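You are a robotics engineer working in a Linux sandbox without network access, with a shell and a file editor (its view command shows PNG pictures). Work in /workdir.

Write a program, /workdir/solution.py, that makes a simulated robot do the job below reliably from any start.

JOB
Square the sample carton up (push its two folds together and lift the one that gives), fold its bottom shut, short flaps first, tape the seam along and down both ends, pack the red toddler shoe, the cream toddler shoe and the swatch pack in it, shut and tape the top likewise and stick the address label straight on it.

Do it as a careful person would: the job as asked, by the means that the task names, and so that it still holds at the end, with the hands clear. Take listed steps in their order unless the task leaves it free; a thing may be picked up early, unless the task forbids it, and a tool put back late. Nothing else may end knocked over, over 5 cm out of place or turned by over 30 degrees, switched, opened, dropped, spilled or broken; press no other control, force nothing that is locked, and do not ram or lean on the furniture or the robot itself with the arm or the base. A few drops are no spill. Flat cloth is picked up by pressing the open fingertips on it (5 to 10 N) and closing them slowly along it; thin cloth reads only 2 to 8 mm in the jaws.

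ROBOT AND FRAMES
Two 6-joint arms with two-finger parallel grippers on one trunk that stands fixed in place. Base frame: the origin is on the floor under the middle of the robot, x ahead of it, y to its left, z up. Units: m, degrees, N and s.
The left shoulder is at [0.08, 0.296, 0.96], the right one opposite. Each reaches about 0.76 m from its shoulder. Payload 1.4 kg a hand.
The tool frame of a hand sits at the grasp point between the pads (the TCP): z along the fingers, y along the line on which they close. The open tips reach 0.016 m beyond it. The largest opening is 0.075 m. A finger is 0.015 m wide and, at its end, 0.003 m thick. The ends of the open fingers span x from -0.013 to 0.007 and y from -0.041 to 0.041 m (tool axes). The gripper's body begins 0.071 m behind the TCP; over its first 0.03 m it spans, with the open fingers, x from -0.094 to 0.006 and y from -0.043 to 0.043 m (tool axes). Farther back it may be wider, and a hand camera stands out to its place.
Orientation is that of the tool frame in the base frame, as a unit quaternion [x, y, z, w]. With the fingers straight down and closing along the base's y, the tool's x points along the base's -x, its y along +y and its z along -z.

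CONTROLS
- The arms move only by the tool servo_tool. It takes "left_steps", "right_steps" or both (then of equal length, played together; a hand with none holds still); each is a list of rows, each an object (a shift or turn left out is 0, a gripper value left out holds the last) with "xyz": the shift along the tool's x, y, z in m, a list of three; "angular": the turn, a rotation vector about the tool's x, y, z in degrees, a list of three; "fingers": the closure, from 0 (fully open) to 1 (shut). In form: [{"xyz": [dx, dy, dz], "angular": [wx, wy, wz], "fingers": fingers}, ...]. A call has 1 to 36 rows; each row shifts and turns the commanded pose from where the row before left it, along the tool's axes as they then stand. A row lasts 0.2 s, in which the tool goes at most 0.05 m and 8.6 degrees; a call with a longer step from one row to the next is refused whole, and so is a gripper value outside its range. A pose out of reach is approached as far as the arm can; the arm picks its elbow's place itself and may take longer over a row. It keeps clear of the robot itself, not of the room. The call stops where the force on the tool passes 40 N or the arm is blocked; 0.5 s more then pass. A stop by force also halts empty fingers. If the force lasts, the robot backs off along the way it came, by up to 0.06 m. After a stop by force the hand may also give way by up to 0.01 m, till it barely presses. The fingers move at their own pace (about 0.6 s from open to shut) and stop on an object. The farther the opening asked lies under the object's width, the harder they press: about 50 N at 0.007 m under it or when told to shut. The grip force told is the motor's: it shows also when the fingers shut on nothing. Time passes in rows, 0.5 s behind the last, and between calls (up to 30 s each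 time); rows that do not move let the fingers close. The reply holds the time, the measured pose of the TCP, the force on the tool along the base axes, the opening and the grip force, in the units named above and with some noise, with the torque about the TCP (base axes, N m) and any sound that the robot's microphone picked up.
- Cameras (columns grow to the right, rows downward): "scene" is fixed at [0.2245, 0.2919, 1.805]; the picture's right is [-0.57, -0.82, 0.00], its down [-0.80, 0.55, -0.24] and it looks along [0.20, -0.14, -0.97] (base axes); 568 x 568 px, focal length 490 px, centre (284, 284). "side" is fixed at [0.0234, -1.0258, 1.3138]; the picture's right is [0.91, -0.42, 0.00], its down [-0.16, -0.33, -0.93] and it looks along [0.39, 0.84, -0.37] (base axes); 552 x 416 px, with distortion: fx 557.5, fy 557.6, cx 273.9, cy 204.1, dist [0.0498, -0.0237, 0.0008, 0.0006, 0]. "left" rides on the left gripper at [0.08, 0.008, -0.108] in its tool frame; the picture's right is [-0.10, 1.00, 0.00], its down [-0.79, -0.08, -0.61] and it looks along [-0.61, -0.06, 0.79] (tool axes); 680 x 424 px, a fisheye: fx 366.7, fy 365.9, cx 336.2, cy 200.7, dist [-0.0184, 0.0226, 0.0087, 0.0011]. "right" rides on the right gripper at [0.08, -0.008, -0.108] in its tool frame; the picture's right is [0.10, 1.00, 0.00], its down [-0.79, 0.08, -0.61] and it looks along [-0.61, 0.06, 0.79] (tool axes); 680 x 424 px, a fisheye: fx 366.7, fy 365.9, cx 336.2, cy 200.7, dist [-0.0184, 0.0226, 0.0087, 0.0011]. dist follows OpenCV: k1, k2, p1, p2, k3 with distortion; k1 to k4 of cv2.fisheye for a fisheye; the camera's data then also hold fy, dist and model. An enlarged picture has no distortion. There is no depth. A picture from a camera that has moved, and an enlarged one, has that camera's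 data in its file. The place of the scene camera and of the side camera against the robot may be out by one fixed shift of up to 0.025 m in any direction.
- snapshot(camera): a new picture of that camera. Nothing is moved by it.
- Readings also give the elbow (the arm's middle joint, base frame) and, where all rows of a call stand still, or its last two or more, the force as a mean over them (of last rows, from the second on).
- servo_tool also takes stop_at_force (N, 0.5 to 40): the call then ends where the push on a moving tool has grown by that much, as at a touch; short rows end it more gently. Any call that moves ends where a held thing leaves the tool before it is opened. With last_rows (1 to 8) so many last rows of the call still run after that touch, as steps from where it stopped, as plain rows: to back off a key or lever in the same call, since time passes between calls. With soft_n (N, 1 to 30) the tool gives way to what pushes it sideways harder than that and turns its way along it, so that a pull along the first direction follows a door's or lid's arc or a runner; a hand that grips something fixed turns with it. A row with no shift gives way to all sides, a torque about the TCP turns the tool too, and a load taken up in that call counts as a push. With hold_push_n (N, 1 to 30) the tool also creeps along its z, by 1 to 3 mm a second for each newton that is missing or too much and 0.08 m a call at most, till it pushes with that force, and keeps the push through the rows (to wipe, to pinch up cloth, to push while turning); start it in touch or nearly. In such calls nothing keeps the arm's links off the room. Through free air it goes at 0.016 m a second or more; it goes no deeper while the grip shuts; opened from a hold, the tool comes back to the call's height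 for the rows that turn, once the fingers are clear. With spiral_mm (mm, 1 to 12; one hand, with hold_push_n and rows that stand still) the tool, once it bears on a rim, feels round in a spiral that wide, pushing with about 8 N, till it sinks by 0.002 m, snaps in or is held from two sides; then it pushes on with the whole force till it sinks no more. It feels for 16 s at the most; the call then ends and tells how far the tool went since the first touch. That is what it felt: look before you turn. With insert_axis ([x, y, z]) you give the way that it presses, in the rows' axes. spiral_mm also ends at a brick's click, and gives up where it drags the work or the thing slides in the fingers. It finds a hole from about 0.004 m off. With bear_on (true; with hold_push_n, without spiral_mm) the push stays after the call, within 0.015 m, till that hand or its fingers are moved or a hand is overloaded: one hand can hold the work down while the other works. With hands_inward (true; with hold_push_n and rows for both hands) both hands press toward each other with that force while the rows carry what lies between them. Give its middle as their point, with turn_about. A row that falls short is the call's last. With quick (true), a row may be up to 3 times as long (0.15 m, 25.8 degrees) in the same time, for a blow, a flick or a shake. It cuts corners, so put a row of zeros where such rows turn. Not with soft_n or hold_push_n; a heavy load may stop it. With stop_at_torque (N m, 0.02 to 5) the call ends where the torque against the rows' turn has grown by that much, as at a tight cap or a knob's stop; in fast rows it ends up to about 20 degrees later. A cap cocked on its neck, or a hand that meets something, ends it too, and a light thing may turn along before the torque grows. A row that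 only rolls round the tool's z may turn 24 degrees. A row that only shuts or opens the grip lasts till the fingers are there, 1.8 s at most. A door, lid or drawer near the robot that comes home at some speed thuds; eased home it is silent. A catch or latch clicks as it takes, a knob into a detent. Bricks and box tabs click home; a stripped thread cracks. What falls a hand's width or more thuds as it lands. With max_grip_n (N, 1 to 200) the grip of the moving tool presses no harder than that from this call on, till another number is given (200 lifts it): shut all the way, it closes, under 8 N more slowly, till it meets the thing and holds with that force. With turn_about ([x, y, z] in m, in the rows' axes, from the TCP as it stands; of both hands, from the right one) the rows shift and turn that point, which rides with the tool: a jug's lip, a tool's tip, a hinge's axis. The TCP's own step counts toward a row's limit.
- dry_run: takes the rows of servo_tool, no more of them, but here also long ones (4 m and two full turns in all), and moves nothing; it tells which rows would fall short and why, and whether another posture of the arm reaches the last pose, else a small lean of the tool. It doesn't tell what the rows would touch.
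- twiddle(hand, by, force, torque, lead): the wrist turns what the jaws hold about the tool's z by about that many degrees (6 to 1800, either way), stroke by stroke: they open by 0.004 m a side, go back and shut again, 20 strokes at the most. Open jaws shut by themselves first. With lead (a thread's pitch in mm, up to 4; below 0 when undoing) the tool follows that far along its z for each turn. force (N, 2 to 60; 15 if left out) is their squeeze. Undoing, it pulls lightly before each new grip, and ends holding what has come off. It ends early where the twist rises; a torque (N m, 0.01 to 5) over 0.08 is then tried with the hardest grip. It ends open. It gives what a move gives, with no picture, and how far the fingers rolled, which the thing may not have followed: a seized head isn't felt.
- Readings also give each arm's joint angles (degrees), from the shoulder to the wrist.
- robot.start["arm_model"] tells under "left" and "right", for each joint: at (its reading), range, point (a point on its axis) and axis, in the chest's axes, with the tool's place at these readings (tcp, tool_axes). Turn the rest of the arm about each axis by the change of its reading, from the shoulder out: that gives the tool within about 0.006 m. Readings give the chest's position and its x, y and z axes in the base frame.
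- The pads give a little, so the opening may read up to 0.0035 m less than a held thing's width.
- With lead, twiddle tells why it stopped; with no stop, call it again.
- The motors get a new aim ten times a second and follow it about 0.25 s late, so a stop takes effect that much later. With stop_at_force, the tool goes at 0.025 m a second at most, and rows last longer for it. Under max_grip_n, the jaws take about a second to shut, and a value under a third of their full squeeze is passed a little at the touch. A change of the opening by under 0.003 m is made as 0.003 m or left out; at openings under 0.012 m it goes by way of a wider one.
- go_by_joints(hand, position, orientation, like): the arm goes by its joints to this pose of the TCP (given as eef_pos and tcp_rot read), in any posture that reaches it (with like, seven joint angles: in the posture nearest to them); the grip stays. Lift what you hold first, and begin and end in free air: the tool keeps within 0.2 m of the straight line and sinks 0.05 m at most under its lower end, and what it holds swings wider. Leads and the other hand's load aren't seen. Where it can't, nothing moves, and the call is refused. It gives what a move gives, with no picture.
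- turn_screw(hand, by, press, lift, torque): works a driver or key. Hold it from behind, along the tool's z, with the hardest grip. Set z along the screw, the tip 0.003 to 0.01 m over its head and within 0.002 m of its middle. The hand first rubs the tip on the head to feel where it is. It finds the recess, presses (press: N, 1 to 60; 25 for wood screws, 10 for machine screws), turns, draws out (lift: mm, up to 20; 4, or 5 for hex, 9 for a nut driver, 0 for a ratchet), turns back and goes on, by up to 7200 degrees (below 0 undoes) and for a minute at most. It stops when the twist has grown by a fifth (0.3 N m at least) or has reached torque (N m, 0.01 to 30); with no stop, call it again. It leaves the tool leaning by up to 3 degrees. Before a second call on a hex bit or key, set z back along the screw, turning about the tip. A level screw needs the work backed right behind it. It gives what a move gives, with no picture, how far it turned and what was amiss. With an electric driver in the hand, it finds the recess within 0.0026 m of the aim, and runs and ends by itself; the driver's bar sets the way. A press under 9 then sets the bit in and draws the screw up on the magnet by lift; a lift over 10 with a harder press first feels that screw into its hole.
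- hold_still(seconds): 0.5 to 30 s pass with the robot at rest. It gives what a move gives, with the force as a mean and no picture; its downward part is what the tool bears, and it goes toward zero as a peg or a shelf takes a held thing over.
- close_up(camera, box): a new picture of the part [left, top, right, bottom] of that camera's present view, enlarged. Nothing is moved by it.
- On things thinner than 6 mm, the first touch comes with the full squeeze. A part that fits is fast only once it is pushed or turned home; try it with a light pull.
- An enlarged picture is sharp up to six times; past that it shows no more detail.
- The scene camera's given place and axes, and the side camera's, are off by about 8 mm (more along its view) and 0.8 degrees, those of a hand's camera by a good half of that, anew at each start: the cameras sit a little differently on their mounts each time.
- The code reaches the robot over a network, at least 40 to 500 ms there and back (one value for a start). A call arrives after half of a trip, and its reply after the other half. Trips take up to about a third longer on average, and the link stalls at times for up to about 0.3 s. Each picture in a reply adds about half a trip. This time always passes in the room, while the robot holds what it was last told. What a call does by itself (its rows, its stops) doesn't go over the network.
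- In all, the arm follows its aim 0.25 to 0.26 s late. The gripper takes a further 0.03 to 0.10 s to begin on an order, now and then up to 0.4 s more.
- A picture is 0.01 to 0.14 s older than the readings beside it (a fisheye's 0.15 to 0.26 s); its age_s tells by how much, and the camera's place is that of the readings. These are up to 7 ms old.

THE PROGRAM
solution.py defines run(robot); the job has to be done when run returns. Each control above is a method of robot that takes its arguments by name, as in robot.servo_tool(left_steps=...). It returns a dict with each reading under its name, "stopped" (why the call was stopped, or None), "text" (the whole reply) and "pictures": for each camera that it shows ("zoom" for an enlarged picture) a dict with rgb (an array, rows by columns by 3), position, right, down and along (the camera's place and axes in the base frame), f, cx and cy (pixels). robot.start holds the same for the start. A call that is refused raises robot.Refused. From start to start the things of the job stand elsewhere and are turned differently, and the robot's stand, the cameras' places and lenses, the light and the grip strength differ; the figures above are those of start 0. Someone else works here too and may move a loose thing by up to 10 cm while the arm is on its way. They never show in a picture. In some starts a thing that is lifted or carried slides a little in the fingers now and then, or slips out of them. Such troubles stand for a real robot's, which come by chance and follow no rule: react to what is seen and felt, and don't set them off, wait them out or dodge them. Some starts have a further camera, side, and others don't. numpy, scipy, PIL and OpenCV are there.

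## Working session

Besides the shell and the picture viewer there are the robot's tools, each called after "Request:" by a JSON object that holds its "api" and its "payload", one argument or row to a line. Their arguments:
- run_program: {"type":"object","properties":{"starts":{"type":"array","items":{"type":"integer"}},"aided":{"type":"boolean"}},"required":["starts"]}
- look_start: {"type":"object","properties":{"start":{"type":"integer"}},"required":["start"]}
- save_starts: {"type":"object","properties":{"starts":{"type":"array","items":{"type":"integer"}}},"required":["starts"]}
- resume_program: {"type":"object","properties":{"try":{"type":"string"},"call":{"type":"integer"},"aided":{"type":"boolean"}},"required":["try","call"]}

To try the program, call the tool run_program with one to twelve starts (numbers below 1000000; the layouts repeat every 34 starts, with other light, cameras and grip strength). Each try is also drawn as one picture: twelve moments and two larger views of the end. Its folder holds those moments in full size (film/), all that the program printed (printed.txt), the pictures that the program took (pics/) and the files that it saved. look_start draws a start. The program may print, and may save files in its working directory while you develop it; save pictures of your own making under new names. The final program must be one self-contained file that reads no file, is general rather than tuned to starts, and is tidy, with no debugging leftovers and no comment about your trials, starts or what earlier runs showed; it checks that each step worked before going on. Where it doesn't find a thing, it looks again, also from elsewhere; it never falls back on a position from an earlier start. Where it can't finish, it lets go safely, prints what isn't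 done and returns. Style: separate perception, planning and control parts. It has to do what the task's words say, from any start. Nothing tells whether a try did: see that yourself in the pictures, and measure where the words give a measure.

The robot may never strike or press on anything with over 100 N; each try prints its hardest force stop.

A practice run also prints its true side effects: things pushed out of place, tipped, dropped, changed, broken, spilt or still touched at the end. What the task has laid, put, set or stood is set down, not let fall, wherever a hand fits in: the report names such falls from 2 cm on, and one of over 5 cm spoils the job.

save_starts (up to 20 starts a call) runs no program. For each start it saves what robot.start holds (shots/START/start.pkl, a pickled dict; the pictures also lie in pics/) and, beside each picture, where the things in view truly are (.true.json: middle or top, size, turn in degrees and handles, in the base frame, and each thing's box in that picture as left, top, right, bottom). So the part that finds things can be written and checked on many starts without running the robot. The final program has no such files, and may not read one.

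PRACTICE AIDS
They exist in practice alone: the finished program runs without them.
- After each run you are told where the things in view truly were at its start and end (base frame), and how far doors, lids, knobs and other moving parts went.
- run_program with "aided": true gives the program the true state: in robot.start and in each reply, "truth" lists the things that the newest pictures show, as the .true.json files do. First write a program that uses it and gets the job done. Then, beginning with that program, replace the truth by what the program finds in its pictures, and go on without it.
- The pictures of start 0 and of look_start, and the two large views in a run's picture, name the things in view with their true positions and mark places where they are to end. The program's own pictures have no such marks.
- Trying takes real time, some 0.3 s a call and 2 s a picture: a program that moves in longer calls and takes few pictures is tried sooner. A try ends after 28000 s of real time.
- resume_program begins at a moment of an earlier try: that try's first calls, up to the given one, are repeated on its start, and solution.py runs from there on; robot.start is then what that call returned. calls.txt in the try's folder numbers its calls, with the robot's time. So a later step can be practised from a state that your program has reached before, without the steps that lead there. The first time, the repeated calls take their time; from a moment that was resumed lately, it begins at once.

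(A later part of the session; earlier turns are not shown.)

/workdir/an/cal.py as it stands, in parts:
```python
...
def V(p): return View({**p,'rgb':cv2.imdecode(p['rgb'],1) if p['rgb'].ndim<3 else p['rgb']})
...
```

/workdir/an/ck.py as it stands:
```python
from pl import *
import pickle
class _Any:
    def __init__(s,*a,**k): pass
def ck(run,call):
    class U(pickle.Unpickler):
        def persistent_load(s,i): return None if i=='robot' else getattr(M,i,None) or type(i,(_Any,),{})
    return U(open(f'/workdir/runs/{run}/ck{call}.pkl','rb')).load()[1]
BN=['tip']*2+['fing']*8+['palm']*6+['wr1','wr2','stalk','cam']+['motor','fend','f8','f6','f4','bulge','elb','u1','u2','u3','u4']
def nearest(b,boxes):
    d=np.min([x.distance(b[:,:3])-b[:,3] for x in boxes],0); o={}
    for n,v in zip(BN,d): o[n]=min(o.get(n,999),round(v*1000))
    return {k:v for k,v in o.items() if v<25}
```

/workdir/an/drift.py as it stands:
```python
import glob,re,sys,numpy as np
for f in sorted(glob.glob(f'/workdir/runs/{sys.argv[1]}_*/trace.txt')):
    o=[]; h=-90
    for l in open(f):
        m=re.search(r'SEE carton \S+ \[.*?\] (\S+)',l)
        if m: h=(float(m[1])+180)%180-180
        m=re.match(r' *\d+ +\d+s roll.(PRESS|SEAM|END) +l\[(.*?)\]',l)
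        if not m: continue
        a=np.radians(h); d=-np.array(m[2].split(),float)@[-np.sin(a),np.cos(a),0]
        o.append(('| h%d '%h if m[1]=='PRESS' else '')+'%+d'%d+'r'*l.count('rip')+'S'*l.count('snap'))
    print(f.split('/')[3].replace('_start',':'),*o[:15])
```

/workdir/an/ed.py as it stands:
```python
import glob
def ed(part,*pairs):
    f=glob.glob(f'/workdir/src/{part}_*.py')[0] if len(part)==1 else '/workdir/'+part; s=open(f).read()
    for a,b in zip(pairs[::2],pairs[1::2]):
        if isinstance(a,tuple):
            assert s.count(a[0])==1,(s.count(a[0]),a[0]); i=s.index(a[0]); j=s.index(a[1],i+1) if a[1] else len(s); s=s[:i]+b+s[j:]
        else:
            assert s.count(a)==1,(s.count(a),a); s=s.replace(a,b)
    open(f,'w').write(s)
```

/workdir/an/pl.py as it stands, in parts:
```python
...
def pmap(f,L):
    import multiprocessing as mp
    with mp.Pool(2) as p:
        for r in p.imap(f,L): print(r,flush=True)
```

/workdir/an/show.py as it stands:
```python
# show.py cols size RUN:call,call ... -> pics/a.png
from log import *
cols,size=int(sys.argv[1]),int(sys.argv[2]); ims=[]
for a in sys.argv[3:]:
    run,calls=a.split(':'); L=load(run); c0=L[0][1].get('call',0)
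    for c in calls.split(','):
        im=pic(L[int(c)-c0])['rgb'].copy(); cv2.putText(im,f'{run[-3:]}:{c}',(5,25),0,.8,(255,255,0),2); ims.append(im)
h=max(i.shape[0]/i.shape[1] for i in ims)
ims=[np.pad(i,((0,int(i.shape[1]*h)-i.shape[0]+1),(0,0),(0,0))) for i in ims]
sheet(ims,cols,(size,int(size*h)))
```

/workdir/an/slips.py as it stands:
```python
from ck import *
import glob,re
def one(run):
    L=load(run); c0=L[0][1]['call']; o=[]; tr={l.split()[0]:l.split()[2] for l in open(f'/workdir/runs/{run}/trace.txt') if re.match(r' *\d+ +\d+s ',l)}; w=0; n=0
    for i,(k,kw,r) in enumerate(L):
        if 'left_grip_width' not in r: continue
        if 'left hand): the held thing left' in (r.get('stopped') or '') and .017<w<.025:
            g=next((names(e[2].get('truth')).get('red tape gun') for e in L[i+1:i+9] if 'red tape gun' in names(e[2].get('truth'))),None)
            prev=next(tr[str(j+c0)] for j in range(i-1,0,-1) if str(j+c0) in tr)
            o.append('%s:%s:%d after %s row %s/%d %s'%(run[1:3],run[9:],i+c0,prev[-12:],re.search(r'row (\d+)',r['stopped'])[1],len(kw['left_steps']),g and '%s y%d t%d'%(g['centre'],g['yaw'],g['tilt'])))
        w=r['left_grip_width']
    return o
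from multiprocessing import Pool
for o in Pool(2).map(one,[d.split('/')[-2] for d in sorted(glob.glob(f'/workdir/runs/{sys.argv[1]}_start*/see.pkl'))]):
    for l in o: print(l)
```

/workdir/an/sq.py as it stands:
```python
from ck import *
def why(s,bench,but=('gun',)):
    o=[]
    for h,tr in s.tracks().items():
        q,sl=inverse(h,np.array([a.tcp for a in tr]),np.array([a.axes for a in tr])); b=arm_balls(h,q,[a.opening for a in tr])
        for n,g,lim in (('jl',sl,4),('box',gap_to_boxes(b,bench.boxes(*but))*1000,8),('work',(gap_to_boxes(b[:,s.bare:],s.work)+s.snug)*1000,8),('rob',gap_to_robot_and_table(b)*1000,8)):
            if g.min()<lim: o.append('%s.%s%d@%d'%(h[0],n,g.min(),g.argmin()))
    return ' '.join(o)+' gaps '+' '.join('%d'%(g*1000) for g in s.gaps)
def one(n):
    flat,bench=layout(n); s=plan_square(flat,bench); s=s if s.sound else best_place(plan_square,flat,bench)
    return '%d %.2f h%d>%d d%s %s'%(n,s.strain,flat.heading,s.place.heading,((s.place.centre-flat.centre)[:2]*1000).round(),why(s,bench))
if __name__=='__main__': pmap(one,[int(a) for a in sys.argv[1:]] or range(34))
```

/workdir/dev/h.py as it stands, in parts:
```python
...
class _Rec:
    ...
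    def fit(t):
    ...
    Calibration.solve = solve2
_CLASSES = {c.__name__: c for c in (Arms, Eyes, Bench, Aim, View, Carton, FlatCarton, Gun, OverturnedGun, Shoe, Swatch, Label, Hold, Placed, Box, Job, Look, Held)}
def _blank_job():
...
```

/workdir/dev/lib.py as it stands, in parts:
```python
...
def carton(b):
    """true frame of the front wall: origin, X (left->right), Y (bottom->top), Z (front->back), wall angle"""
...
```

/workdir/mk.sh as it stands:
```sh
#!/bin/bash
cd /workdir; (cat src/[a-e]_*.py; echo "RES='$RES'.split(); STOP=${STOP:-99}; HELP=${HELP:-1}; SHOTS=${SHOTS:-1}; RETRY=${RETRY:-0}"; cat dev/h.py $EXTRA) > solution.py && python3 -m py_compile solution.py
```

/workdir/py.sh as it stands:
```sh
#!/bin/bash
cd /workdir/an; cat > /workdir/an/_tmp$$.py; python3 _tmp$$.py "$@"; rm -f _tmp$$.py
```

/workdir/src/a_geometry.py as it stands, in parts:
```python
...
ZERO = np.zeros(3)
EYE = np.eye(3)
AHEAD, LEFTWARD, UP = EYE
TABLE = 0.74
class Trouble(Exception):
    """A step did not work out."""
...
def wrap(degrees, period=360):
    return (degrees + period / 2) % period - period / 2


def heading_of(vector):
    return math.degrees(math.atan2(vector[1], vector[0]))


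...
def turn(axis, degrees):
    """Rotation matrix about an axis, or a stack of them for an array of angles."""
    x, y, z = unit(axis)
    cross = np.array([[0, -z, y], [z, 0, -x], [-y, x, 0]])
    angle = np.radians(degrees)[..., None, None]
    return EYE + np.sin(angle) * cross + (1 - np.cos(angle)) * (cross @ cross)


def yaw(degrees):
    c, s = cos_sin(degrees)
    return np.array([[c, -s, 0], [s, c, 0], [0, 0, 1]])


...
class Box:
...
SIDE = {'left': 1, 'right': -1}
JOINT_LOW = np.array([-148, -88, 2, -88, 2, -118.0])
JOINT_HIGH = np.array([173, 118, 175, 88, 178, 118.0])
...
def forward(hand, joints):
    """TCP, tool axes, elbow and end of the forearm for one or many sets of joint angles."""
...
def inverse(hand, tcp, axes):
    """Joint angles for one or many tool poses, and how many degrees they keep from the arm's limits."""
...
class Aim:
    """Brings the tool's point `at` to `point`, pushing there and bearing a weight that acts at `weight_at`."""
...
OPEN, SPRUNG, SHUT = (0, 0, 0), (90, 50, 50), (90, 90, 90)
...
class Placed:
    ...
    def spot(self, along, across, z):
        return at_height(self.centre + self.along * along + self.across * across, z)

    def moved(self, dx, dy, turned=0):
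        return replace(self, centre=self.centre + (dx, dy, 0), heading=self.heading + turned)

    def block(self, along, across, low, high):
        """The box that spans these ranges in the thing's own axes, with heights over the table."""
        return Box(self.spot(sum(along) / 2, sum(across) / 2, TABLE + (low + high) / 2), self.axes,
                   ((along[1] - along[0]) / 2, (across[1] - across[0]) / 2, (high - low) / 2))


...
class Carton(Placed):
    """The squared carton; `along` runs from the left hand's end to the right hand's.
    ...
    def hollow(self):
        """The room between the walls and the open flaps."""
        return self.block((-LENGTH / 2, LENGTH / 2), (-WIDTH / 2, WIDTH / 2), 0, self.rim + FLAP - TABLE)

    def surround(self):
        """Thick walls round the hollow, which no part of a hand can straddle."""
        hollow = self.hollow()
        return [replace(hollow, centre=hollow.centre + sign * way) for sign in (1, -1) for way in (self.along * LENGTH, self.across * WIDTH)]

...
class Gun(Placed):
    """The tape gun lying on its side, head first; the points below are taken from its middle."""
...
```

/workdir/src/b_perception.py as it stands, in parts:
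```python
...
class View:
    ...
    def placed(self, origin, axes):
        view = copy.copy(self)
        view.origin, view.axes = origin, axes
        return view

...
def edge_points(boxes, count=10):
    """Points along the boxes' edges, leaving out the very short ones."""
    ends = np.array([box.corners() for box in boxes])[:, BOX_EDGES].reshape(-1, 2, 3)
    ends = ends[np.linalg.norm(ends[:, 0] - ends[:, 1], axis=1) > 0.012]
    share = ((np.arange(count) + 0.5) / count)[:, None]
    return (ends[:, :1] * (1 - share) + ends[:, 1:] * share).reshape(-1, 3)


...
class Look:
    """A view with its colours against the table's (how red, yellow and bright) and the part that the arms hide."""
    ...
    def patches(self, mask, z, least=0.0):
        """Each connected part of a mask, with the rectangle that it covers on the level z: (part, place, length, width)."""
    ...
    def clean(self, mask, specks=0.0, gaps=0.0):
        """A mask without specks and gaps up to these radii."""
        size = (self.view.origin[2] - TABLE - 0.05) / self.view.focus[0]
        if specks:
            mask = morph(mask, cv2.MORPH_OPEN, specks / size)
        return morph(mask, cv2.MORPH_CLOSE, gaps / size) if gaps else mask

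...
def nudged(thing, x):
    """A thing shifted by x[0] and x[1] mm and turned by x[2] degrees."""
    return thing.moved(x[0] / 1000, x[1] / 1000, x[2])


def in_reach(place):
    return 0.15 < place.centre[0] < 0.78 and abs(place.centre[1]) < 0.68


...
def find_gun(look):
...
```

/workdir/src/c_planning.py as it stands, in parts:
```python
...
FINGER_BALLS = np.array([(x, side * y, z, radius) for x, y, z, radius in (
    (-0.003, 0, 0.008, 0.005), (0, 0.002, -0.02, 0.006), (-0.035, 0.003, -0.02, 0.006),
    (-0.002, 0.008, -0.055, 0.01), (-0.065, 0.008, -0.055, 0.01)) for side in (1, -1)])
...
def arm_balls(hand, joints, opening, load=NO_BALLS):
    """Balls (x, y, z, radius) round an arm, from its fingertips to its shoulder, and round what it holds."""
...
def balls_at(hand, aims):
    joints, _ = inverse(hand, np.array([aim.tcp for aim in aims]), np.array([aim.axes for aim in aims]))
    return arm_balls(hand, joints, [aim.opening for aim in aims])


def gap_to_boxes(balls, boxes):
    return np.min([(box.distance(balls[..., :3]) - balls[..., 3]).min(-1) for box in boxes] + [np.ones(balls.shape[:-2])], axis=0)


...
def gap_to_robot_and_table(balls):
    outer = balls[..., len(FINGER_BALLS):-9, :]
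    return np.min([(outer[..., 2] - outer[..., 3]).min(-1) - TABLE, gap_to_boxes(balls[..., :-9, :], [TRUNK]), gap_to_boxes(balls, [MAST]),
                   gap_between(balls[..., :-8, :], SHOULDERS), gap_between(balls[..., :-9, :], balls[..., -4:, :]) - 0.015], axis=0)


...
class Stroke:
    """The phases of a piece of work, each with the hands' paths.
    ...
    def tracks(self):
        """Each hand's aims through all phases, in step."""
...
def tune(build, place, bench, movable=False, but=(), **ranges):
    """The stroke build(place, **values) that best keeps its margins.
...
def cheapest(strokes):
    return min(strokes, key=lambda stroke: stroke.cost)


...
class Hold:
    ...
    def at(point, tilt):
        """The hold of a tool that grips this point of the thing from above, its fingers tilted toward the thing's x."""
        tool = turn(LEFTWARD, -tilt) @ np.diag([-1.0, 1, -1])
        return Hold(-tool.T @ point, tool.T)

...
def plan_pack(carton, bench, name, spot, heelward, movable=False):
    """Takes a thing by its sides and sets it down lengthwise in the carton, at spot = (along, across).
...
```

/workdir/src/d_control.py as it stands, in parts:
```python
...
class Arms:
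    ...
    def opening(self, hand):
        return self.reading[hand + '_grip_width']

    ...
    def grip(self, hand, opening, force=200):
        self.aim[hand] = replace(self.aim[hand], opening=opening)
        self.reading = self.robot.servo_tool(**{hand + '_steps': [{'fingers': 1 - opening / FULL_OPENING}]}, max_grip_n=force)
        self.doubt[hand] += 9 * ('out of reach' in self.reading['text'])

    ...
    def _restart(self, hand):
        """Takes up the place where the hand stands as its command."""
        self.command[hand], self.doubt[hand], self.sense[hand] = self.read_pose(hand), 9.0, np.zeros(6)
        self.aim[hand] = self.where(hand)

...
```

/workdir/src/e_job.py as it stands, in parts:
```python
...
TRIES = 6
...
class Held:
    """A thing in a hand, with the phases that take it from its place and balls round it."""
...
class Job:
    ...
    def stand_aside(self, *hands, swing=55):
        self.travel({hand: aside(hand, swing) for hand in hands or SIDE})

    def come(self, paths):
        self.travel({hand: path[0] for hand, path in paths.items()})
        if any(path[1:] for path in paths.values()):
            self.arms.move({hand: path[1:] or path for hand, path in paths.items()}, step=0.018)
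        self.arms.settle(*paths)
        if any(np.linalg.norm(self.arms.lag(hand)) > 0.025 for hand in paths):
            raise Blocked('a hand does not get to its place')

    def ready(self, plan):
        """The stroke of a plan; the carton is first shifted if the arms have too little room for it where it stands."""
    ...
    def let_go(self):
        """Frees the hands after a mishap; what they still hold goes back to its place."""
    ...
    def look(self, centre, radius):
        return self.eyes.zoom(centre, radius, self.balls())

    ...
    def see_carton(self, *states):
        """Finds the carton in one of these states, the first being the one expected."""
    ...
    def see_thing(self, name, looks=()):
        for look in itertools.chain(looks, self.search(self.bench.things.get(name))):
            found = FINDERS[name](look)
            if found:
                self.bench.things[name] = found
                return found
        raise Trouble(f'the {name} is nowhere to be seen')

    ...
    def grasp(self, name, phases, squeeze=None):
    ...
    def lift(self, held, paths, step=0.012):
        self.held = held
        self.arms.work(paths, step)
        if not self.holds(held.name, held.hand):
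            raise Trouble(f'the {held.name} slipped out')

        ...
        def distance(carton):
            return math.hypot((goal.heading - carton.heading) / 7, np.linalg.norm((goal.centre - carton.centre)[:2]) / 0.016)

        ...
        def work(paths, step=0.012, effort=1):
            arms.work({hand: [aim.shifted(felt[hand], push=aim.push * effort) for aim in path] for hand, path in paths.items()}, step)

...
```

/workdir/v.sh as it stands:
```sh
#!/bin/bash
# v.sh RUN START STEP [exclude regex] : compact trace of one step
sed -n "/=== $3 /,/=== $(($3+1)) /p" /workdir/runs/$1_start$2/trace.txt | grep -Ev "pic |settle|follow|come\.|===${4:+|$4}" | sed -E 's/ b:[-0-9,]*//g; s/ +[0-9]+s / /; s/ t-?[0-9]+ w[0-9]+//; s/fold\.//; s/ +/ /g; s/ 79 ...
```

```bash
cd /workdir && ./py.sh <<'E'
from ed import ed
ed('a','''class Shoe(Placed):''','''class StandingGun(Gun):
    """The tape gun standing on its roll."""
    MID_HEIGHT, GRIPPED = 0.02, (0.027, 0.042)

    def handle(self):
        return [Box(self.middle - self.along * 0.084, self.axes @ turn(LEFTWARD, -7), (0.0615, 0.016, 0.009))]

    def boxes(self):
        return self.handle() + [self.block((-0.022, 0.154), (-0.029, 0.029), 0, 0.08),
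                                self.block((-0.004, 0.056), (-0.029, 0.029), 0, 2 * self.ROLL_RADIUS)]


class Shoe(Placed):''')
ed('b','''            if agreement > 0.6:
                return nudged(gun, x)
    return None
''','''            if agreement > 0.6:
                return nudged(gun, x)
    return None if hubs else find_standing_gun(look)


def find_standing_gun(look):
    """No hub shows then, but the roll does, as a narrow brown band in line with the handle."""
    def roll_shows(gun):
        left, band, right = (look.at(look.brown & ~look.hidden, [gun.spot(along, across, TABLE + 0.095) for along in np.linspace(-0.01, 0.06, 8)])
                             for across in (0.05, 0, -0.05))
        return band.mean() - min(left.mean(), right.mean())

    for part, place, length, width in look.patches(look.clean(look.reddish, 0.002), TABLE + StandingGun.MID_HEIGHT, 0.002):
        if 0.09 < length < 0.145 and width < 0.048 and in_reach(place) and look.reddish[part].mean() > 0.9:
            gun = max((StandingGun(place.spot(0.084 * way, 0, TABLE), heading_of(way * place.along)) for way in (1, -1)), key=roll_shows)
            x, agreement = look.fit(part, lambda x: nudged(gun, x).handle(), 3, reach=0.006)
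            if roll_shows(gun) > 0.6 and agreement > 0.6:
                return nudged(gun, x)
    return None
''')
ed('c',('def plan_right_gun','        def aim(gun, flip, tilt'),'''def room_for_gun(gun, bench, carton):
    outline = edge_points(gun.boxes(), 2)
    return [min(box.distance(outline).min() for box in bench.boxes('gun') + carton.boxes()),
            gun.centre[0] - np.polyval(bench.edge, gun.centre[1]) - 0.08]


def plan_lay_gun(carton, bench, home, movable=False):
    """A gun that has come to stand is rolled onto its proper side, close to its home."""
    gun = bench.things['gun']

    def build(carton, flip, tilt, lean, roll, goal_x, goal_y, goal_turn):
        after = home.moved(goal_x, goal_y, goal_turn)

        def aim(gun, roll, height, borne=0.0, opening=0.0, back=0.0):
            axes = yaw(gun.heading) @ turn(AHEAD, -roll) @ turn(LEFTWARD, -tilt) @ yaw(flip) @ np.diag([-1.0, 1, -1])
            return Aim(gun.spot(-0.07, 0, TABLE + height) - axes[:, 2] * back, axes, opening, at=ZERO,
                       weight=Gun.WEIGHT * borne, weight_at=axes.T @ gun.along * 0.09)

        phases = {'reach': [aim(gun, lean, 0.024, 0, 0.062, back) for back in (0.11, 0.05)],
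                  'grasp': [aim(gun, lean, 0.024, 0, 0.062)],
                  'lift': [aim(gun, lean, 0.04, 1), aim(gun, lean, 0.09, 1)],
                  'over': [aim(after, roll, 0.1, 1)],
                  'lay': [aim(after, roll, 0.045, 1), aim(after, roll, 0.036)],
                  'go': [aim(after, roll, 0.036, 0, 0.055, back) for back in (0, 0.09)]}
        return Stroke({name: {'left': path} for name, path in phases.items()}, carton.boxes(), 0, result=after,
                      load=np.array([(*phases['over'][0].weight_at * share, 0.06) for share in (1, 2)]),
                      gaps=[*room_for_gun(after, bench, carton), *gap_to_boxes(balls_at('left', phases['grasp']), gun.boxes()[1:]) + 0.006])

    return cheapest(tune(partial(build, flip=flip), carton, bench, movable, ['gun'], tilt=(0, 25, 50), lean=(-15, 0, 15, 2),
                         roll=(45, 60, 65), **NEAR_HOME) for flip in (0, 180))


def plan_right_gun(carton, bench, home, movable=False):
    """A fallen gun is drawn up by its handle's end, swivelling in the jaws, and laid down on its proper side close to its home."""
    gun, tail, length = bench.things['gun'], np.array([-0.122, Gun.HANDLE[1], -0.002]), 0.275

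    def build(carton, flip, first, raised, landing, last, ahead, goal_x, goal_y, goal_turn):
        after, other_flip = home.moved(goal_x, goal_y, goal_turn), flip + 180 * isinstance(gun, OverturnedGun)

''',
('        outline = edge_points(after.boxes(), 2)\n        room =','\n\ndef tape_phases'),'''        load = [(*phases['over'][0].axes.T @ -UP * depth, radius) for depth, radius in ((0.15, 0.07), (0.24, 0.04))]
        return Stroke({name: {'left': path} for name, path in phases.items()}, carton.boxes(), 0, load=np.array(load), result=after,
                      gaps=room_for_gun(after, bench, carton))

    tilts = {name: (-45, 10, 45) for name in ('first', 'raised', 'landing', 'last')}
    return cheapest(tune(partial(build, flip=flip), carton, bench, movable, ['gun'], ahead=(0, 0.12, 0.2), **tilts, **NEAR_HOME)
                    for flip in (0, 180))
''',
'''(-0.1, Gun.HANDLE[1], 0, 0.02)]
''','''(-0.1, Gun.HANDLE[1], 0, 0.02)]
NEAR_HOME = {'goal_x': (-0.1, 0, 0.05), 'goal_y': (-0.05, 0, 0.05), 'goal_turn': (-30, 0, 30)}
''')
ed('e',('''        arms = self.arms
        self.stand_aside('left')
        gun = self.see_thing('gun')
        home =''','''    @retried
    def tape_left_half'''),'''        arms = self.arms
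        for _ in range(3):
            self.stand_aside('left')
            gun = self.see_thing('gun')
            home = self.gun_home or Gun(gun.centre, gun.heading)
            if type(gun) is Gun and abs(wrap(gun.heading - home.heading)) < 60:
                return gun
            stroke = self.ready(partial(plan_lay_gun if isinstance(gun, StandingGun) else plan_right_gun, home=home))
            self.gun_home, phases = home, stroke.phases
            self.grasp('gun', phases, None if isinstance(gun, StandingGun) else 18)
            self.lift(Held('gun', 'left', phases, stroke.load), phases['lift'])
            self.come(phases['over'])
            arms.work(phases['lay'], 0.008)
            arms.grip('left', phases['go']['left'][0].opening)
            self.held, self.bench.things['gun'] = None, stroke.result
            arms.work(phases['go'])
        raise Trouble('the gun does not lie right')

''',
('''def retried(step):''','''def feasible'''),'''class GivenUp(Trouble):
    """A step has failed in all of its tries."""


def retried(step):
    """A step that is begun anew after a mishap."""
    def tries(job, *arguments):
        for mishaps in itertools.count():
            job.mishaps = mishaps
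            try:
                return step(job, *arguments)
            except GivenUp:
                raise
            except Trouble as trouble:
                if mishaps == TRIES - 1:
                    raise GivenUp(trouble) from trouble
                print(f'Trying again: {trouble}.')
            job.let_go()
            if job.carton:
                job.see_carton(job.carton, *job.hoped)

    return tries


''')
E
sed -i 's/Gun, OverturnedGun, Shoe/Gun, OverturnedGun, StandingGun, Shoe/' dev/h.py; ls runs/060_start86/ck* | tr '\n' ' '|sed 's/runs.060_start86.//g'; ./py.sh <<'E'
from ck import *
from cal import V
import time
run='060_start86'; L=load(run); f=open(f'/workdir/runs/{run}/see.pkl','rb'); S=[]
try:
    while 1: S.append(pickle.load(f))
except EOFError: pass
for s in S:
    if s[0]=='carton' and s[7] and s[5]<530: c=Carton(**s[7][1])
    if s[0]=='gun' and s[7]: home=Gun(**s[7][1])
    if s[0]=='gun' and 509<s[5]<523:
        g=find_gun(Look(V(L[s[5]][2]['pictures']['zoom']).placed(s[1],s[2]),s[3],s[4])); print(s[5],g and (type(g).__name__,g.centre.round(3),round(g.heading))); G=g or G
import glob
j=ck(run,max(int(x.split('/ck')[1][:-4]) for x in glob.glob(f'/workdir/runs/{run}/ck*'))); j.bench.things['gun']=G; print(home)
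p=partial(plan_lay_gun,home=home); s=p(c,j.bench); print(s.strain,s.result,np.round(s.gaps,3))
E
```

```text
ck0.pkl ck106.pkl ck221.pkl ck230.pkl ck239.pkl ck288.pkl ck312.pkl ck32.pkl ck403.pkl ck431.pkl ck451.pkl ck471.pkl ck50.pkl ck67.pkl ck94.pkl 512 ('StandingGun', array([0.509, 0.048, 0.74 ]), 10)
514 ('StandingGun', array([0.51 , 0.048, 0.74 ]), 10)
515 None
516 ('StandingGun', array([0.51 , 0.048, 0.74 ]), 10)
517 None
519 ('StandingGun', array([0.511, 0.048, 0.74 ]), 10)
520 None
521 ('StandingGun', array([0.512, 0.049, 0.74 ]), 10)
522 None
Gun(centre=array([0.5179, 0.1292, 0.78  ]), heading=np.float64(8.953660352988123))
0.646921613130846 Gun(centre=array([0.5179, 0.1292, 0.78  ]), heading=np.float64(8.953660352988123)) [0.033 0.151 0.011]
```

```bash
cd /workdir && cp runs/060_start86/ck471.pkl runs/060_start86/ck509.pkl && cat > dev/x_stand.py <<'E'

def _tape(job):
    a = job.arms; a.reading = a.robot.start
    for h in SIDE: a.aim[h] = Aim(ZERO, EYE, a.opening(h)); a._restart(h)
    job.carton = Carton(np.array([.436, -.145, TABLE]), -113, SHUT, SHUT); job.gun_home = Gun(np.array([.518, .129, .78]), 9); job.strip_laid = True
    job.see_carton(job.carton); job.tape_left_half()
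Job.tape = _tape
E
RES="060_start86 509" HELP=0 SHOTS=0 RETRY=1 EXTRA=dev/x_stand.py ./mk.sh
```

```text
(no output)
```

Request:
{"api": "resume_program", "payload": {
  "try": "060_start86",
  "call": 509,
  "aided": true
}}

```text
start 86: the program ran to its end; ended at 1786 s after 122 calls; force stops 1, the hardest at 40 N; side effects: none; picture: runs/061_start86/film.png
truly, at the start (base frame, m): sample carton middle [0.472, -0.052, 0.742], turned -94.0 degrees; toddler shoe middle [0.422, 0.257, 0.762], turned -2.0 degrees; sample carton inside top [0.428, -0.049, 0.828], turned -94.0 degrees; toddler shoe middle [0.508, 0.386, 0.763], turned 136.0 degrees; swatch pack middle [0.637, 0.3, 0.752], turned -94.0 degrees; address label middle [0.413, -0.439, 0.815], turned -94.0 degrees; label feeder middle [0.439, -0.441, 0.777], turned -94.0 degrees; red tape gun middle [0.498, 0.135, 0.769], turned 6.0 degrees; sample carton right bottom flap middle [0.37, -0.251, 0.745], turned to -0.0 degrees (shut 90.0, open 0.0); sample carton left bottom flap middle [0.385, -0.011, 0.749], turned to 0.0 degrees (shut 90.0, open 0.0); sample carton back bottom flap middle [0.368, -0.216, 0.752], turned to 0.0 degrees (shut 90.0, open 0.0); sample carton front bottom flap middle [0.379, -0.046, 0.742], turned to 0.0 degrees (shut 90.0, open 0.0); sample carton left wall middle [0.475, -0.017, 0.749], turned to 2.0 degrees (shut 90.0, open 0.0); sample carton right wall middle [0.459, -0.257, 0.745], turned to 2.0 degrees (shut 90.0, open 0.0); sample carton back wall middle [0.462, -0.222, 0.752], turned to 178.0 degrees (shut 90.0, open 0.0); sample carton left top flap middle [0.564, -0.023, 0.749], turned to 0.0 degrees (shut 90.0, open 0.0)
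truly, at the end (base frame, m): sample carton middle [0.496, -0.179, 0.792], turned -101.0 degrees; toddler shoe middle [0.435, -0.202, 0.768], turned -104.0 degrees; sample carton inside top [0.411, -0.161, 0.748], turned -101.0 degrees; toddler shoe middle [0.378, -0.178, 0.768], turned 69.0 degrees; swatch pack middle [0.428, -0.079, 0.76], turned -103.0 degrees; address label middle [0.369, -0.157, 0.845], turned -9.0 degrees; label feeder middle [0.439, -0.441, 0.777], turned -94.0 degrees; sample carton right wall middle [0.387, -0.279, 0.792], turned to 91.3 degrees (shut 90.0, open 0.0); sample carton right top flap middle [0.397, -0.237, 0.839], turned to 89.9 degrees (shut 90.0, open 0.0); cream jar middle [0.291, -0.827, 0.763], turned -94.0 degrees; sample carton right bottom flap middle [0.397, -0.237, 0.745], turned to 89.7 degrees (shut 90.0, open 0.0); sample carton back top flap middle [0.369, -0.149, 0.843], turned to 90.1 degrees (shut 90.0, open 0.0)
truly, parts that move: sample carton right bottom flap turns from 90 (shut) to 0 (open) degrees: -0 at the start, -0 to 164.1 on the way, 89.7 at the end; sample carton left bottom flap turns from 90 (shut) to 0 (open) degrees: 0 at the start, 0 to 153 on the way, 89.7 at the end; sample carton back bottom flap turns from 90 (shut) to 0 (open) degrees: 0 at the start, -6.2 to 90.4 on the way, 90 at the end; sample carton front bottom flap turns from 90 (shut) to 0 (open) degrees: 0 at the start, 0 to 90.6 on the way, 90 at the end; sample carton left wall turns from 90 (shut) to 0 (open) degrees: 2 at the start, 2 to 135 on the way, 91.3 at the end; sample carton right wall turns from 90 (shut) to 0 (open) degrees: 2 at the start, 2 to 135 on the way, 91.3 at the end; sample carton back wall turns from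 90 (shut) to 0 (open) degrees: 178 at the start, 45 to 178 on the way, 88.7 at the end; sample carton left top flap turns from 90 (shut) to 0 (open) degrees: 0 at the start, -1.5 to 115.3 on the way, 89.9 at the end
Trying again: stopped in row 7 (left hand): the force on the tool passed its limit at 40 N (the readings are from after the stop); the commanded pose is now the measured one.
Trying again: the fingers missed the gun.
Trying again: the fingers missed the gun.
Trying again: the fingers do not get round the gun.
done 1785.6
```

```bash
cd /workdir && W=125 ./v.sh 061 86 14 "SEE carton|draw_back" | head -34; python3 an/show.py 3 260 061_start86:$(grep -B1 "SEE gun" runs/061_start86/trace.txt | awk '/pic/{print $2}' | head -6 | paste -sd,)
```

```text
 SEE gun [512 49] 9.8 err [0 -82] 0.8 BAD
 PLAN strain 0.65
516 grasp.GRASP l[0 0 0] c[433 -151] h-113 t:90,-,90,90 
!! Trying again: stopped in row 7 (left hand): the force on the tool passed its limit at 40 N (the readings are from after th
 SEE gun [511 48] 9.8 err [4 -2] -0.2 
 PLAN strain 0.33
524 grasp.GRASP l[-3 -2 1] c[433 -157] h-112 
527 grip left 0.000 -> 0.0458 ('red tape gun', True, 'in tool', '[-74 -3 -6]', 'at', '[506 48 787]', 13.0, 86)
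529 grip left 0.062 -> 0.0619 ('red tape gun', True, 'in tool', '[-76 -5 -5]', 'at', '[508 45 786]', 12.0, 90)
530 release l[1 1 3] c[432 -160] h-111 
!! Trying again: the fingers missed the gun.
 SEE gun [515 43] 11.7 err [7 -2] -0.3 
 PLAN strain 0.20
539 grasp.GRASP l[-3 -1 1] c[431 -163] h-111 
542 grip left 0.000 -> 0.0463 ('red tape gun', True, 'in tool', '[-71 -2 -5]', 'at', '[508 43 786]', 14.0, 87)
544 grip left 0.062 -> 0.0622 ('red tape gun', True, 'in tool', '[-72 -4 -5]', 'at', '[509 41 786]', 14.0, 90)
545 release l[1 1 -1] c[430 -165] h-110 
!! Trying again: the fingers missed the gun.
 SEE gun [513 38] 12.9 err [4 -3] -1.1 
 PLAN strain 0.27
553 grasp.GRASP l[-10 9 -29] c[436 -174] h-112 t:89,-,90,90 
!! Trying again: the fingers do not get round the gun.
 SEE gun [518 42] 13.1 err [8 -2] -0.9 
 PLAN strain 0.00
561 grasp.GRASP l[0 -1 0] c[436 -179] h-112 
562 grip left 0.000 -> 0.0338 ('red tape gun', True, 'in tool', '[-67 -1 6]', 'at', '[511 41 786]', 14.0, 90)
564 lift.gun_at_hand.LIFT l[1 -1 6] H[-66 -1 9] 
568 gun_at_hand.LAY l[-2 -4 4] H[-66 -2 10] 
569 grip left 0.055 -> 0.0547 ('red tape gun', True, 'in tool', '[-63 17 12]', 'at', '[510 153 769]', 16.0, 0)
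570 gun_at_hand.GO l[6 -1 9] 
 SEE gun [514 152] 16.4 err [4 -1] 0.4 
 PLAN strain 0.03
575 T.HOLD r[13 2 -3]f15 
580 grasp.GRASP l[-1 3 -2] t:90,-,90,90 
```

View /workdir/pics/a.png

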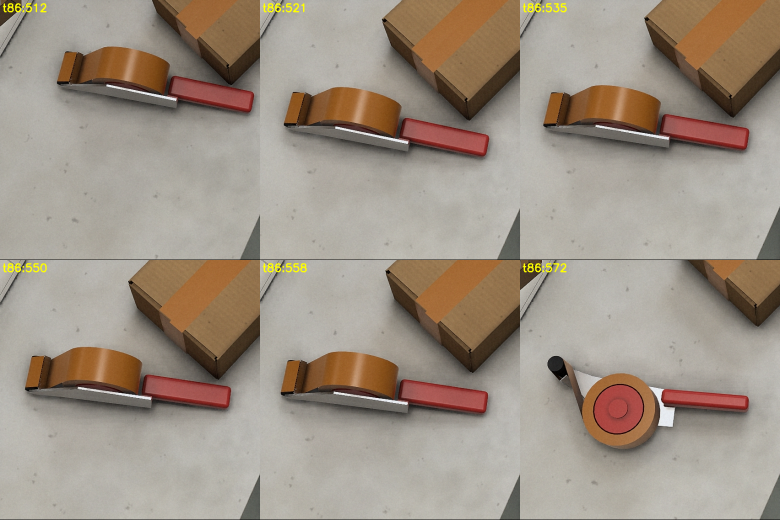

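```bash
cd /workdir && ./py.sh <<'E'
from ed import ed
ed('a',"""        return self.handle() + [self.block((-0.022, 0.154), (-0.029, 0.029), 0, 0.08),
                                self.block((-0.004, 0.056), (-0.029, 0.029), 0, 2 * self.ROLL_RADIUS)]""",
"""        return self.handle() + [self.block(along, (-0.029, 0.029), 0, height)
                                for along, height in (((-0.045, 0.154), 0.06), ((-0.02, 0.07), 0.1))]""")
ed('c',"Aim(gun.spot(-0.07, 0, TABLE + height)","Aim(gun.spot(-0.082, 0, TABLE + height)","gun.along * 0.09)","gun.along * 0.1)","tilt=(0, 25, 50), lean=(-15, 0, 15, 2)","tilt=(0, 30, 50), lean=(-15, 0, 15, 2)")
E
W=135 ./v.sh 060 86 10 "SEE carton|draw_back|release|PLAN|0.075 ->" | head -24;  sed -n '/=== 4 /,/=== 5 /p' runs/060_start96/trace.txt | grep -Ev "pic |settle|follow|come\.|===|SEE" | sed -E 's/ +[0-9]+s / /; s/ +/ /g; s/ t-?[0-9]+ w[0-9]+//; s/ t:.*//' | head -8
```

```text
 SEE red shoe [429 256] 359.8 err [7 -1] 1.8 
318 handle.SQUEEZE l[1 3 -4]f7 r[4 -1 3]f7 c[381 -106] h-84 t:0,0,-,0 
319 handle.WORK l[0 6 -4]f7 r[1 1 1]f7 c[390 -73] h-76 
320 handle.EASE l[-1 0 3] r[0 1 -2] 
321 handle.GO l[0 -2 2] r[0 2 0] t:0,0,1,0 
326 grasp.GRASP l[0 -1 -1] c[390 -72] h-76 t:0,-,1,0 
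327 grip left 0.000 -> 0.0362 ('red shoe', True, 'in tool', '[6 -4 19]', 'at', '[422 245 762]', -4.0, 2)
329 lift.pack.LIFT l[0 0 0] H[10 6 54] y-5 t0 
!! Trying again: what the fingers held has left them.
 SEE red shoe [425 243] 356.4 err [7 0] 1.4 
340 grasp.GRASP l[4 1 1] 
342 grip left 0.000 -> 0.0000 ('red shoe', True, 'in tool', '[22 -12 33]', 'at', '[408 212 762]', -2.0, 0)
!! Trying again: the fingers missed the red shoe.
 SEE red shoe [414 210] 359.7 err [6 -1] 2.7 
354 handle.SQUEEZE l[3 3 -4]f7 r[4 -2 4]f7 c[391 -74] h-75 t:0,0,-,0 
355 handle.WORK l[4 3 -5]f7 r[5 -2 3]f7 c[376 -91] h-76 
356 handle.EASE l[1 -2 1] r[1 1 -2] c[376 -92] h-76 
357 handle.GO l[1 0 1] r[3 2 0] t:0,0,1,0 
363 grasp.GRASP l[-2 0 1] t:0,-,1,0 
364 grip left 0.000 -> 0.0019 ('red shoe', True, 'in tool', '[-1 -16 22]', 'at', '[408 186 772]', 2.0, 46)
!! Trying again: the fingers missed the red shoe.
 SEE red shoe [412 175] 352.4 err [6 0] 2.4 
377 handle.SQUEEZE l[1 2 -3]f6 r[5 -2 3]f6 c[377 -92] h-76 t:0,0,-,0 
378 handle.WORK l[-2 5 -4]f7 r[1 -2 2]f7 c[398 -71] h-46 
 PLAN strain 0.05
100 push_flaps.fold.WORK l[5 7 -9]f7 r[-8 12 4]f7 c[439 -62 876] h-111 b:97,97,79,35
102 fold.EASE l[-1 0 -2] r[-2 4 -6] c[435 -61 876] h-110 b:97,97,46,32
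103 fold.GO l[0 0 -3] r[0 0 -8] c[435 -61 876] h-110 b:97,97,46,32
!! Trying again: a long flap stands up again.
108 draw_back.let_go l[-2 -1 2] r[2 0 0] b:-,97,-,-
 PLAN strain 0.00
115 push_flaps.fold.PRESS l[12 -8 5]f18 c[441 -64 876] h-110 b:98,97,90,32
```

```bash
cd /workdir && cat > an/gr.py <<'E'
"""shoe / swatch grasps: tilt and lean of the hand against the thing, height, result"""
from ck import *
import glob,re
def one(run):
    L=load(run); c0=L[0][1]['call']; cks=sorted(int(f.split('/ck')[1][:-4]) for f in glob.glob(f'/workdir/runs/{run}/ck*.pkl')); err=ck(run,cks[-1]).arms.error; o=[]
    for l in open(f'/workdir/runs/{run}/trace.txt'):
        m=re.match(r" *(\d+) grip left 0.000 -> (\S+) \('(swatch pack|red shoe|cream shoe)'",l)
        if o and l.startswith('!!') and not o[-1].endswith('!'): o[-1]+='!'
        if '=== 12' in l: break
        if not m: continue
        i=int(m[1])-c0; t,R,_,_=forward('left',np.delete(L[i-1][2]['left_joint angles'],2)+err['left'][0]); t=t+err['left'][1]
        g=min((x for x in L[i-1][2]['truth'] if x['name'][-4:]==m[3][-4:]),key=lambda x:np.linalg.norm(x['centre']-t)); A=yaw(g['yaw']); z=R[:,2]@A; d=(t-g['centre'])@A*1000
        o.append('%s t%d l%d [%d %d %d] w%d'%(m[3][0],math.degrees(math.atan2(z[0],-z[2])),math.degrees(math.asin(R[2,1])),*d,float(m[2])*1000))
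    return run[1:3]+':'+run[9:]+' '+' | '.join(o)
pmap(one,[d.split('/')[-2] for d in sorted(glob.glob(f'/workdir/runs/{sys.argv[1]}_start*/see.pkl'))])
E
cd an; python3 gr.py 060
```

```text
60:86 s t-14 l-16 [4 5 22] w47 | r t8 l-26 [4 2 18] w36! | r t6 l-30 [5 0 19] w0! | r t3 l-34 [-1 1 19] w1! | r t14 l-16 [-8 1 12] w35 | c t-16 l0 [-27 -5 3] w36
60:87 s t17 l-1 [-3 -9 9] w45 | r t15 l0 [-7 -4 2] w36 | c t-13 l0 [-17 5 1] w38
60:88 
60:89 
60:90 s t-14 l0 [11 -3 9] w45 | r t-15 l0 [-30 -4 4] w35 | c t-16 l0 [-14 -4 4] w38
60:91 s t-14 l0 [3 4 7] w45 | r t11 l-19 [0 0 14] w35 | c t-13 l1 [-15 2 3] w36
60:92 s t-13 l0 [12 2 8] w45 | r t16 l0 [-5 6 5] w37 | c t-14 l0 [-24 1 4] w35
60:94 s t-11 l0 [7 -4 8] w45 | r t13 l-4 [-2 4 6] w38 | c t-14 l0 [-14 -6 3] w35! | c t-15 l-7 [-6 -2 6] w37
60:95 s t-17 l0 [-4 2 11] w45! | s t-14 l0 [-5 0 10] w45 | r t15 l0 [6 -2 4] w40 | c t15 l0 [-1 -10 3] w38
60:96 s t-7 l0 [1 -5 10] w45 | r t-11 l2 [-22 -4 5] w34 | c t-16 l0 [-14 -18 1] w35
```

```bash
cd /workdir && sed -n '/def why/,/^[a-z]/p' an/sq.py | head -14; cat > an/why.py <<'E'
from ck import *
def why(s,boxes,lim=.15):
    o={}; names_=[n for n,p in s.phases.items() for _ in range(max(len(x) for x in p.values()))]
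    for h,tr in s.tracks().items():
        q,sl=inverse(h,np.array([a.tcp for a in tr]),np.array([a.axes for a in tr])); B=arm_balls(h,q,[a.opening for a in tr])
        for n,qq,l,b in zip(names_,q,sl,B):
            def note(k,v):
                if v>lim: o[h[0],n,k]=round(max(o.get((h[0],n,k),0),v),2)
            note('q%d'%(np.minimum(qq-JOINT_LOW,JOINT_HIGH-qq).argmin()+1) if np.minimum(qq-JOINT_LOW,JOINT_HIGH-qq).min()<=l+1e-6 else 'reach',1-l/7); note('robot',1-gap_to_robot_and_table(b)/.014)
            for tag,bx,k0,sn in (('thing',boxes,0,0),('work',s.work,s.bare,s.snug)):
                for i,x in enumerate(bx):
                    d=x.distance(b[k0:,:3])-b[k0:,3]+sn; note('%s%d:%s'%(tag,i,BN[k0+d.argmin()]),1-d.min()/.014)
    return ' '.join('%s.%s.%s=%s'%(*k,v) for k,v in o.items())+' gaps %s'%np.round(s.gaps,3)
E
./py.sh <<'E'
from why import *
j=ck('060_start86',312); print({k:(v.centre.round(2),round(v.heading)) for k,v in j.bench.things.items()})
s=plan_pack(replace(j.carton,centre=np.array([.394,-.073,.74]),heading=-76),j.bench,'red shoe',(.041,.034),0); print(s.strain,s.cost,s.phases['grasp']['left'][-1].axes.round(2)[:,2],why(s,j.bench.boxes('red shoe')))
print(inverse('left',s.phases['grasp']['left'][-1].tcp,s.phases['grasp']['left'][-1].axes))
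E
```

```text
def why(s,bench,but=('gun',)):
    o=[]
    for h,tr in s.tracks().items():
        q,sl=inverse(h,np.array([a.tcp for a in tr]),np.array([a.axes for a in tr])); b=arm_balls(h,q,[a.opening for a in tr])
        for n,g,lim in (('jl',sl,4),('box',gap_to_boxes(b,bench.boxes(*but))*1000,8),('work',(gap_to_boxes(b[:,s.bare:],s.work)+s.snug)*1000,8),('rob',gap_to_robot_and_table(b)*1000,8)):
            if g.min()<lim: o.append('%s.%s%d@%d'%(h[0],n,g.min(),g.argmin()))
    return ' '.join(o)+' gaps '+' '.join('%d'%(g*1000) for g in s.gaps)
def one(n):
{'gun': (array([0.52, 0.13, 0.78]), 8), 'label': (array([ 0.42, -0.45,  0.82]), 176), 'red shoe': (array([0.43, 0.26, 0.76]), 360), 'cream shoe': (array([0.52, 0.38, 0.76]), 142)}
0.7888313505841804 2.9518340975541872 [ 0.14 -0.44 -0.89] l.grasp.work2:cam=0.35 l.lift.work2:cam=0.35 l.lower.reach=0.4 l.lower.work2:cam=0.79 l.set.work1:motor=0.35 l.set.work2:cam=0.28 l.go.work2:cam=0.79 l.go.reach=0.4 gaps []
(array([ -5.0186,  38.4023, 105.002 ,  29.8398,  63.1051,  -1.614 ]), np.float64(58.160173980922266))
```

```bash
cd /workdir && ./py.sh <<'E'
from ed import ed
ed('c',"""        return Stroke({phase: {'left': path} for phase, path in phases.items()}, carton.surround(), load=load, result=hold, snug=0.006)
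""","""        outside, within = np.split(balls_at('left', sum(phases.values(), []))[:, len(FINGER_BALLS):], [6])
        return Stroke({phase: {'left': path} for phase, path in phases.items()}, load=load, result=hold,
                      gaps=[*gap_to_boxes(outside, [carton.hollow()]), *gap_to_boxes(within, carton.surround()) + 0.006])
""","lean=(-35, 0, 35, 4)","lean=(-22, 0, 22, 3)")
E
cd an; timeout 575 python3 fake.py 0 1 2 3 4 5 6 7 8 9 10 11 12 13 14 15 16 17 18 2>&1 | cut -c1-150 | sed -E 's/ calls [0-9]+ t [0-9]+//'
```

```text
0 cpu 35 5: [room -28 15] [room -28 22] [room -20 15] 9: [handle 1.8]
1 cpu 33 15: [high lab 1.06]
2 cpu 43 3: [strain 1.1] 5: [room -27 74] [room -26 74] 9: [room -47 28] [room -47 29] [room -33 28]
3 cpu 34 
4 cpu 35 5: [room -29 76] [room -29 76] 9: [room -48 7] [room -47 8] [room -29 8]
5 cpu 38 5: [room -21 69] [room -20 69] 9: [room -24 59] [room -24 61]
6 cpu 35 
7 cpu 30 5: [room -33 118] [room -33 119] [room -23 117] 9: [room -47 90] [room -47 91] [room -38 90]
8 cpu 89 15: [strain 1.3] [high lab 1.06]
9 cpu 42 9: [room -33 36] [room -34 37] [room -20 35] 15: [high lab 1.02]
10 cpu 39 15: [high lab 1.06]
11 cpu 37 8: [high swa 1.06] 9: [room -40 27] [room -40 31] [room -27 27]
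12 cpu 31 
13 cpu 33 
14 cpu 37 3: [strain 1.0] 9: [room -36 51] [room -36 51]
15 cpu 66 15: [strain 1.0]
16 cpu 37 
17 cpu 31 9: [room -29 60] [room -30 61]
18 cpu 30 9: [room -35 34] [room -35 35] [room -21 34]
```

```bash
cd /workdir/an; timeout 575 python3 fake.py 19 20 21 22 23 24 25 26 27 28 29 30 31 32 33 2>&1 | cut -c1-150 | sed -E 's/ calls [0-9]+ t [0-9]+//' | awk 'NF>3'; grep -n "edge" pl.py fake.py | cut -c1-200
```

```text
20 cpu 54 5: [room -34 59] [room -33 59] 9: [room -47 4] [room -46 8] [room -28 8] 15: [high lab 1.02]
21 cpu 27 14: [room 0 -11]
23 cpu 36 5: [room -30 84] [room -30 84] 9: [room -22 65] [room -22 67]
24 cpu 35 5: [room -30 32] [room -30 40] [room -22 31]
25 cpu 48 9: [room -46 37] [room -46 37] [room -33 37]
28 cpu 87 15: [strain 1.2] [high lab 1.06]
30 cpu 41 15: [high lab 1.02]
31 cpu 31 9: [room -26 45] [room -26 46]
32 cpu 29 9: [room -25 53] [room -25 55]
pl.py:8:    return P(FlatCarton,'flat'),Bench(tuple(d['edge']),{'gun':P(Gun,'red tape gun'),'label':P(Label,'address label',-90),'red shoe':P(Shoe,'red shoe'),'cream shoe':P(Shoe,'cream shoe'),'swatch
fake.py:44:    j.stand_aside(swing=95); j.carton=cv(flat); j.bench=m.Bench(bench.edge,{k:cv(v) for k,v in bench.things.items()}); t0=time.time()
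```

```bash
cd /workdir && HELP=0 SHOTS=0 RETRY=1 ./mk.sh; cp -r src bak/src_c13b
```

```text
(no output)
```

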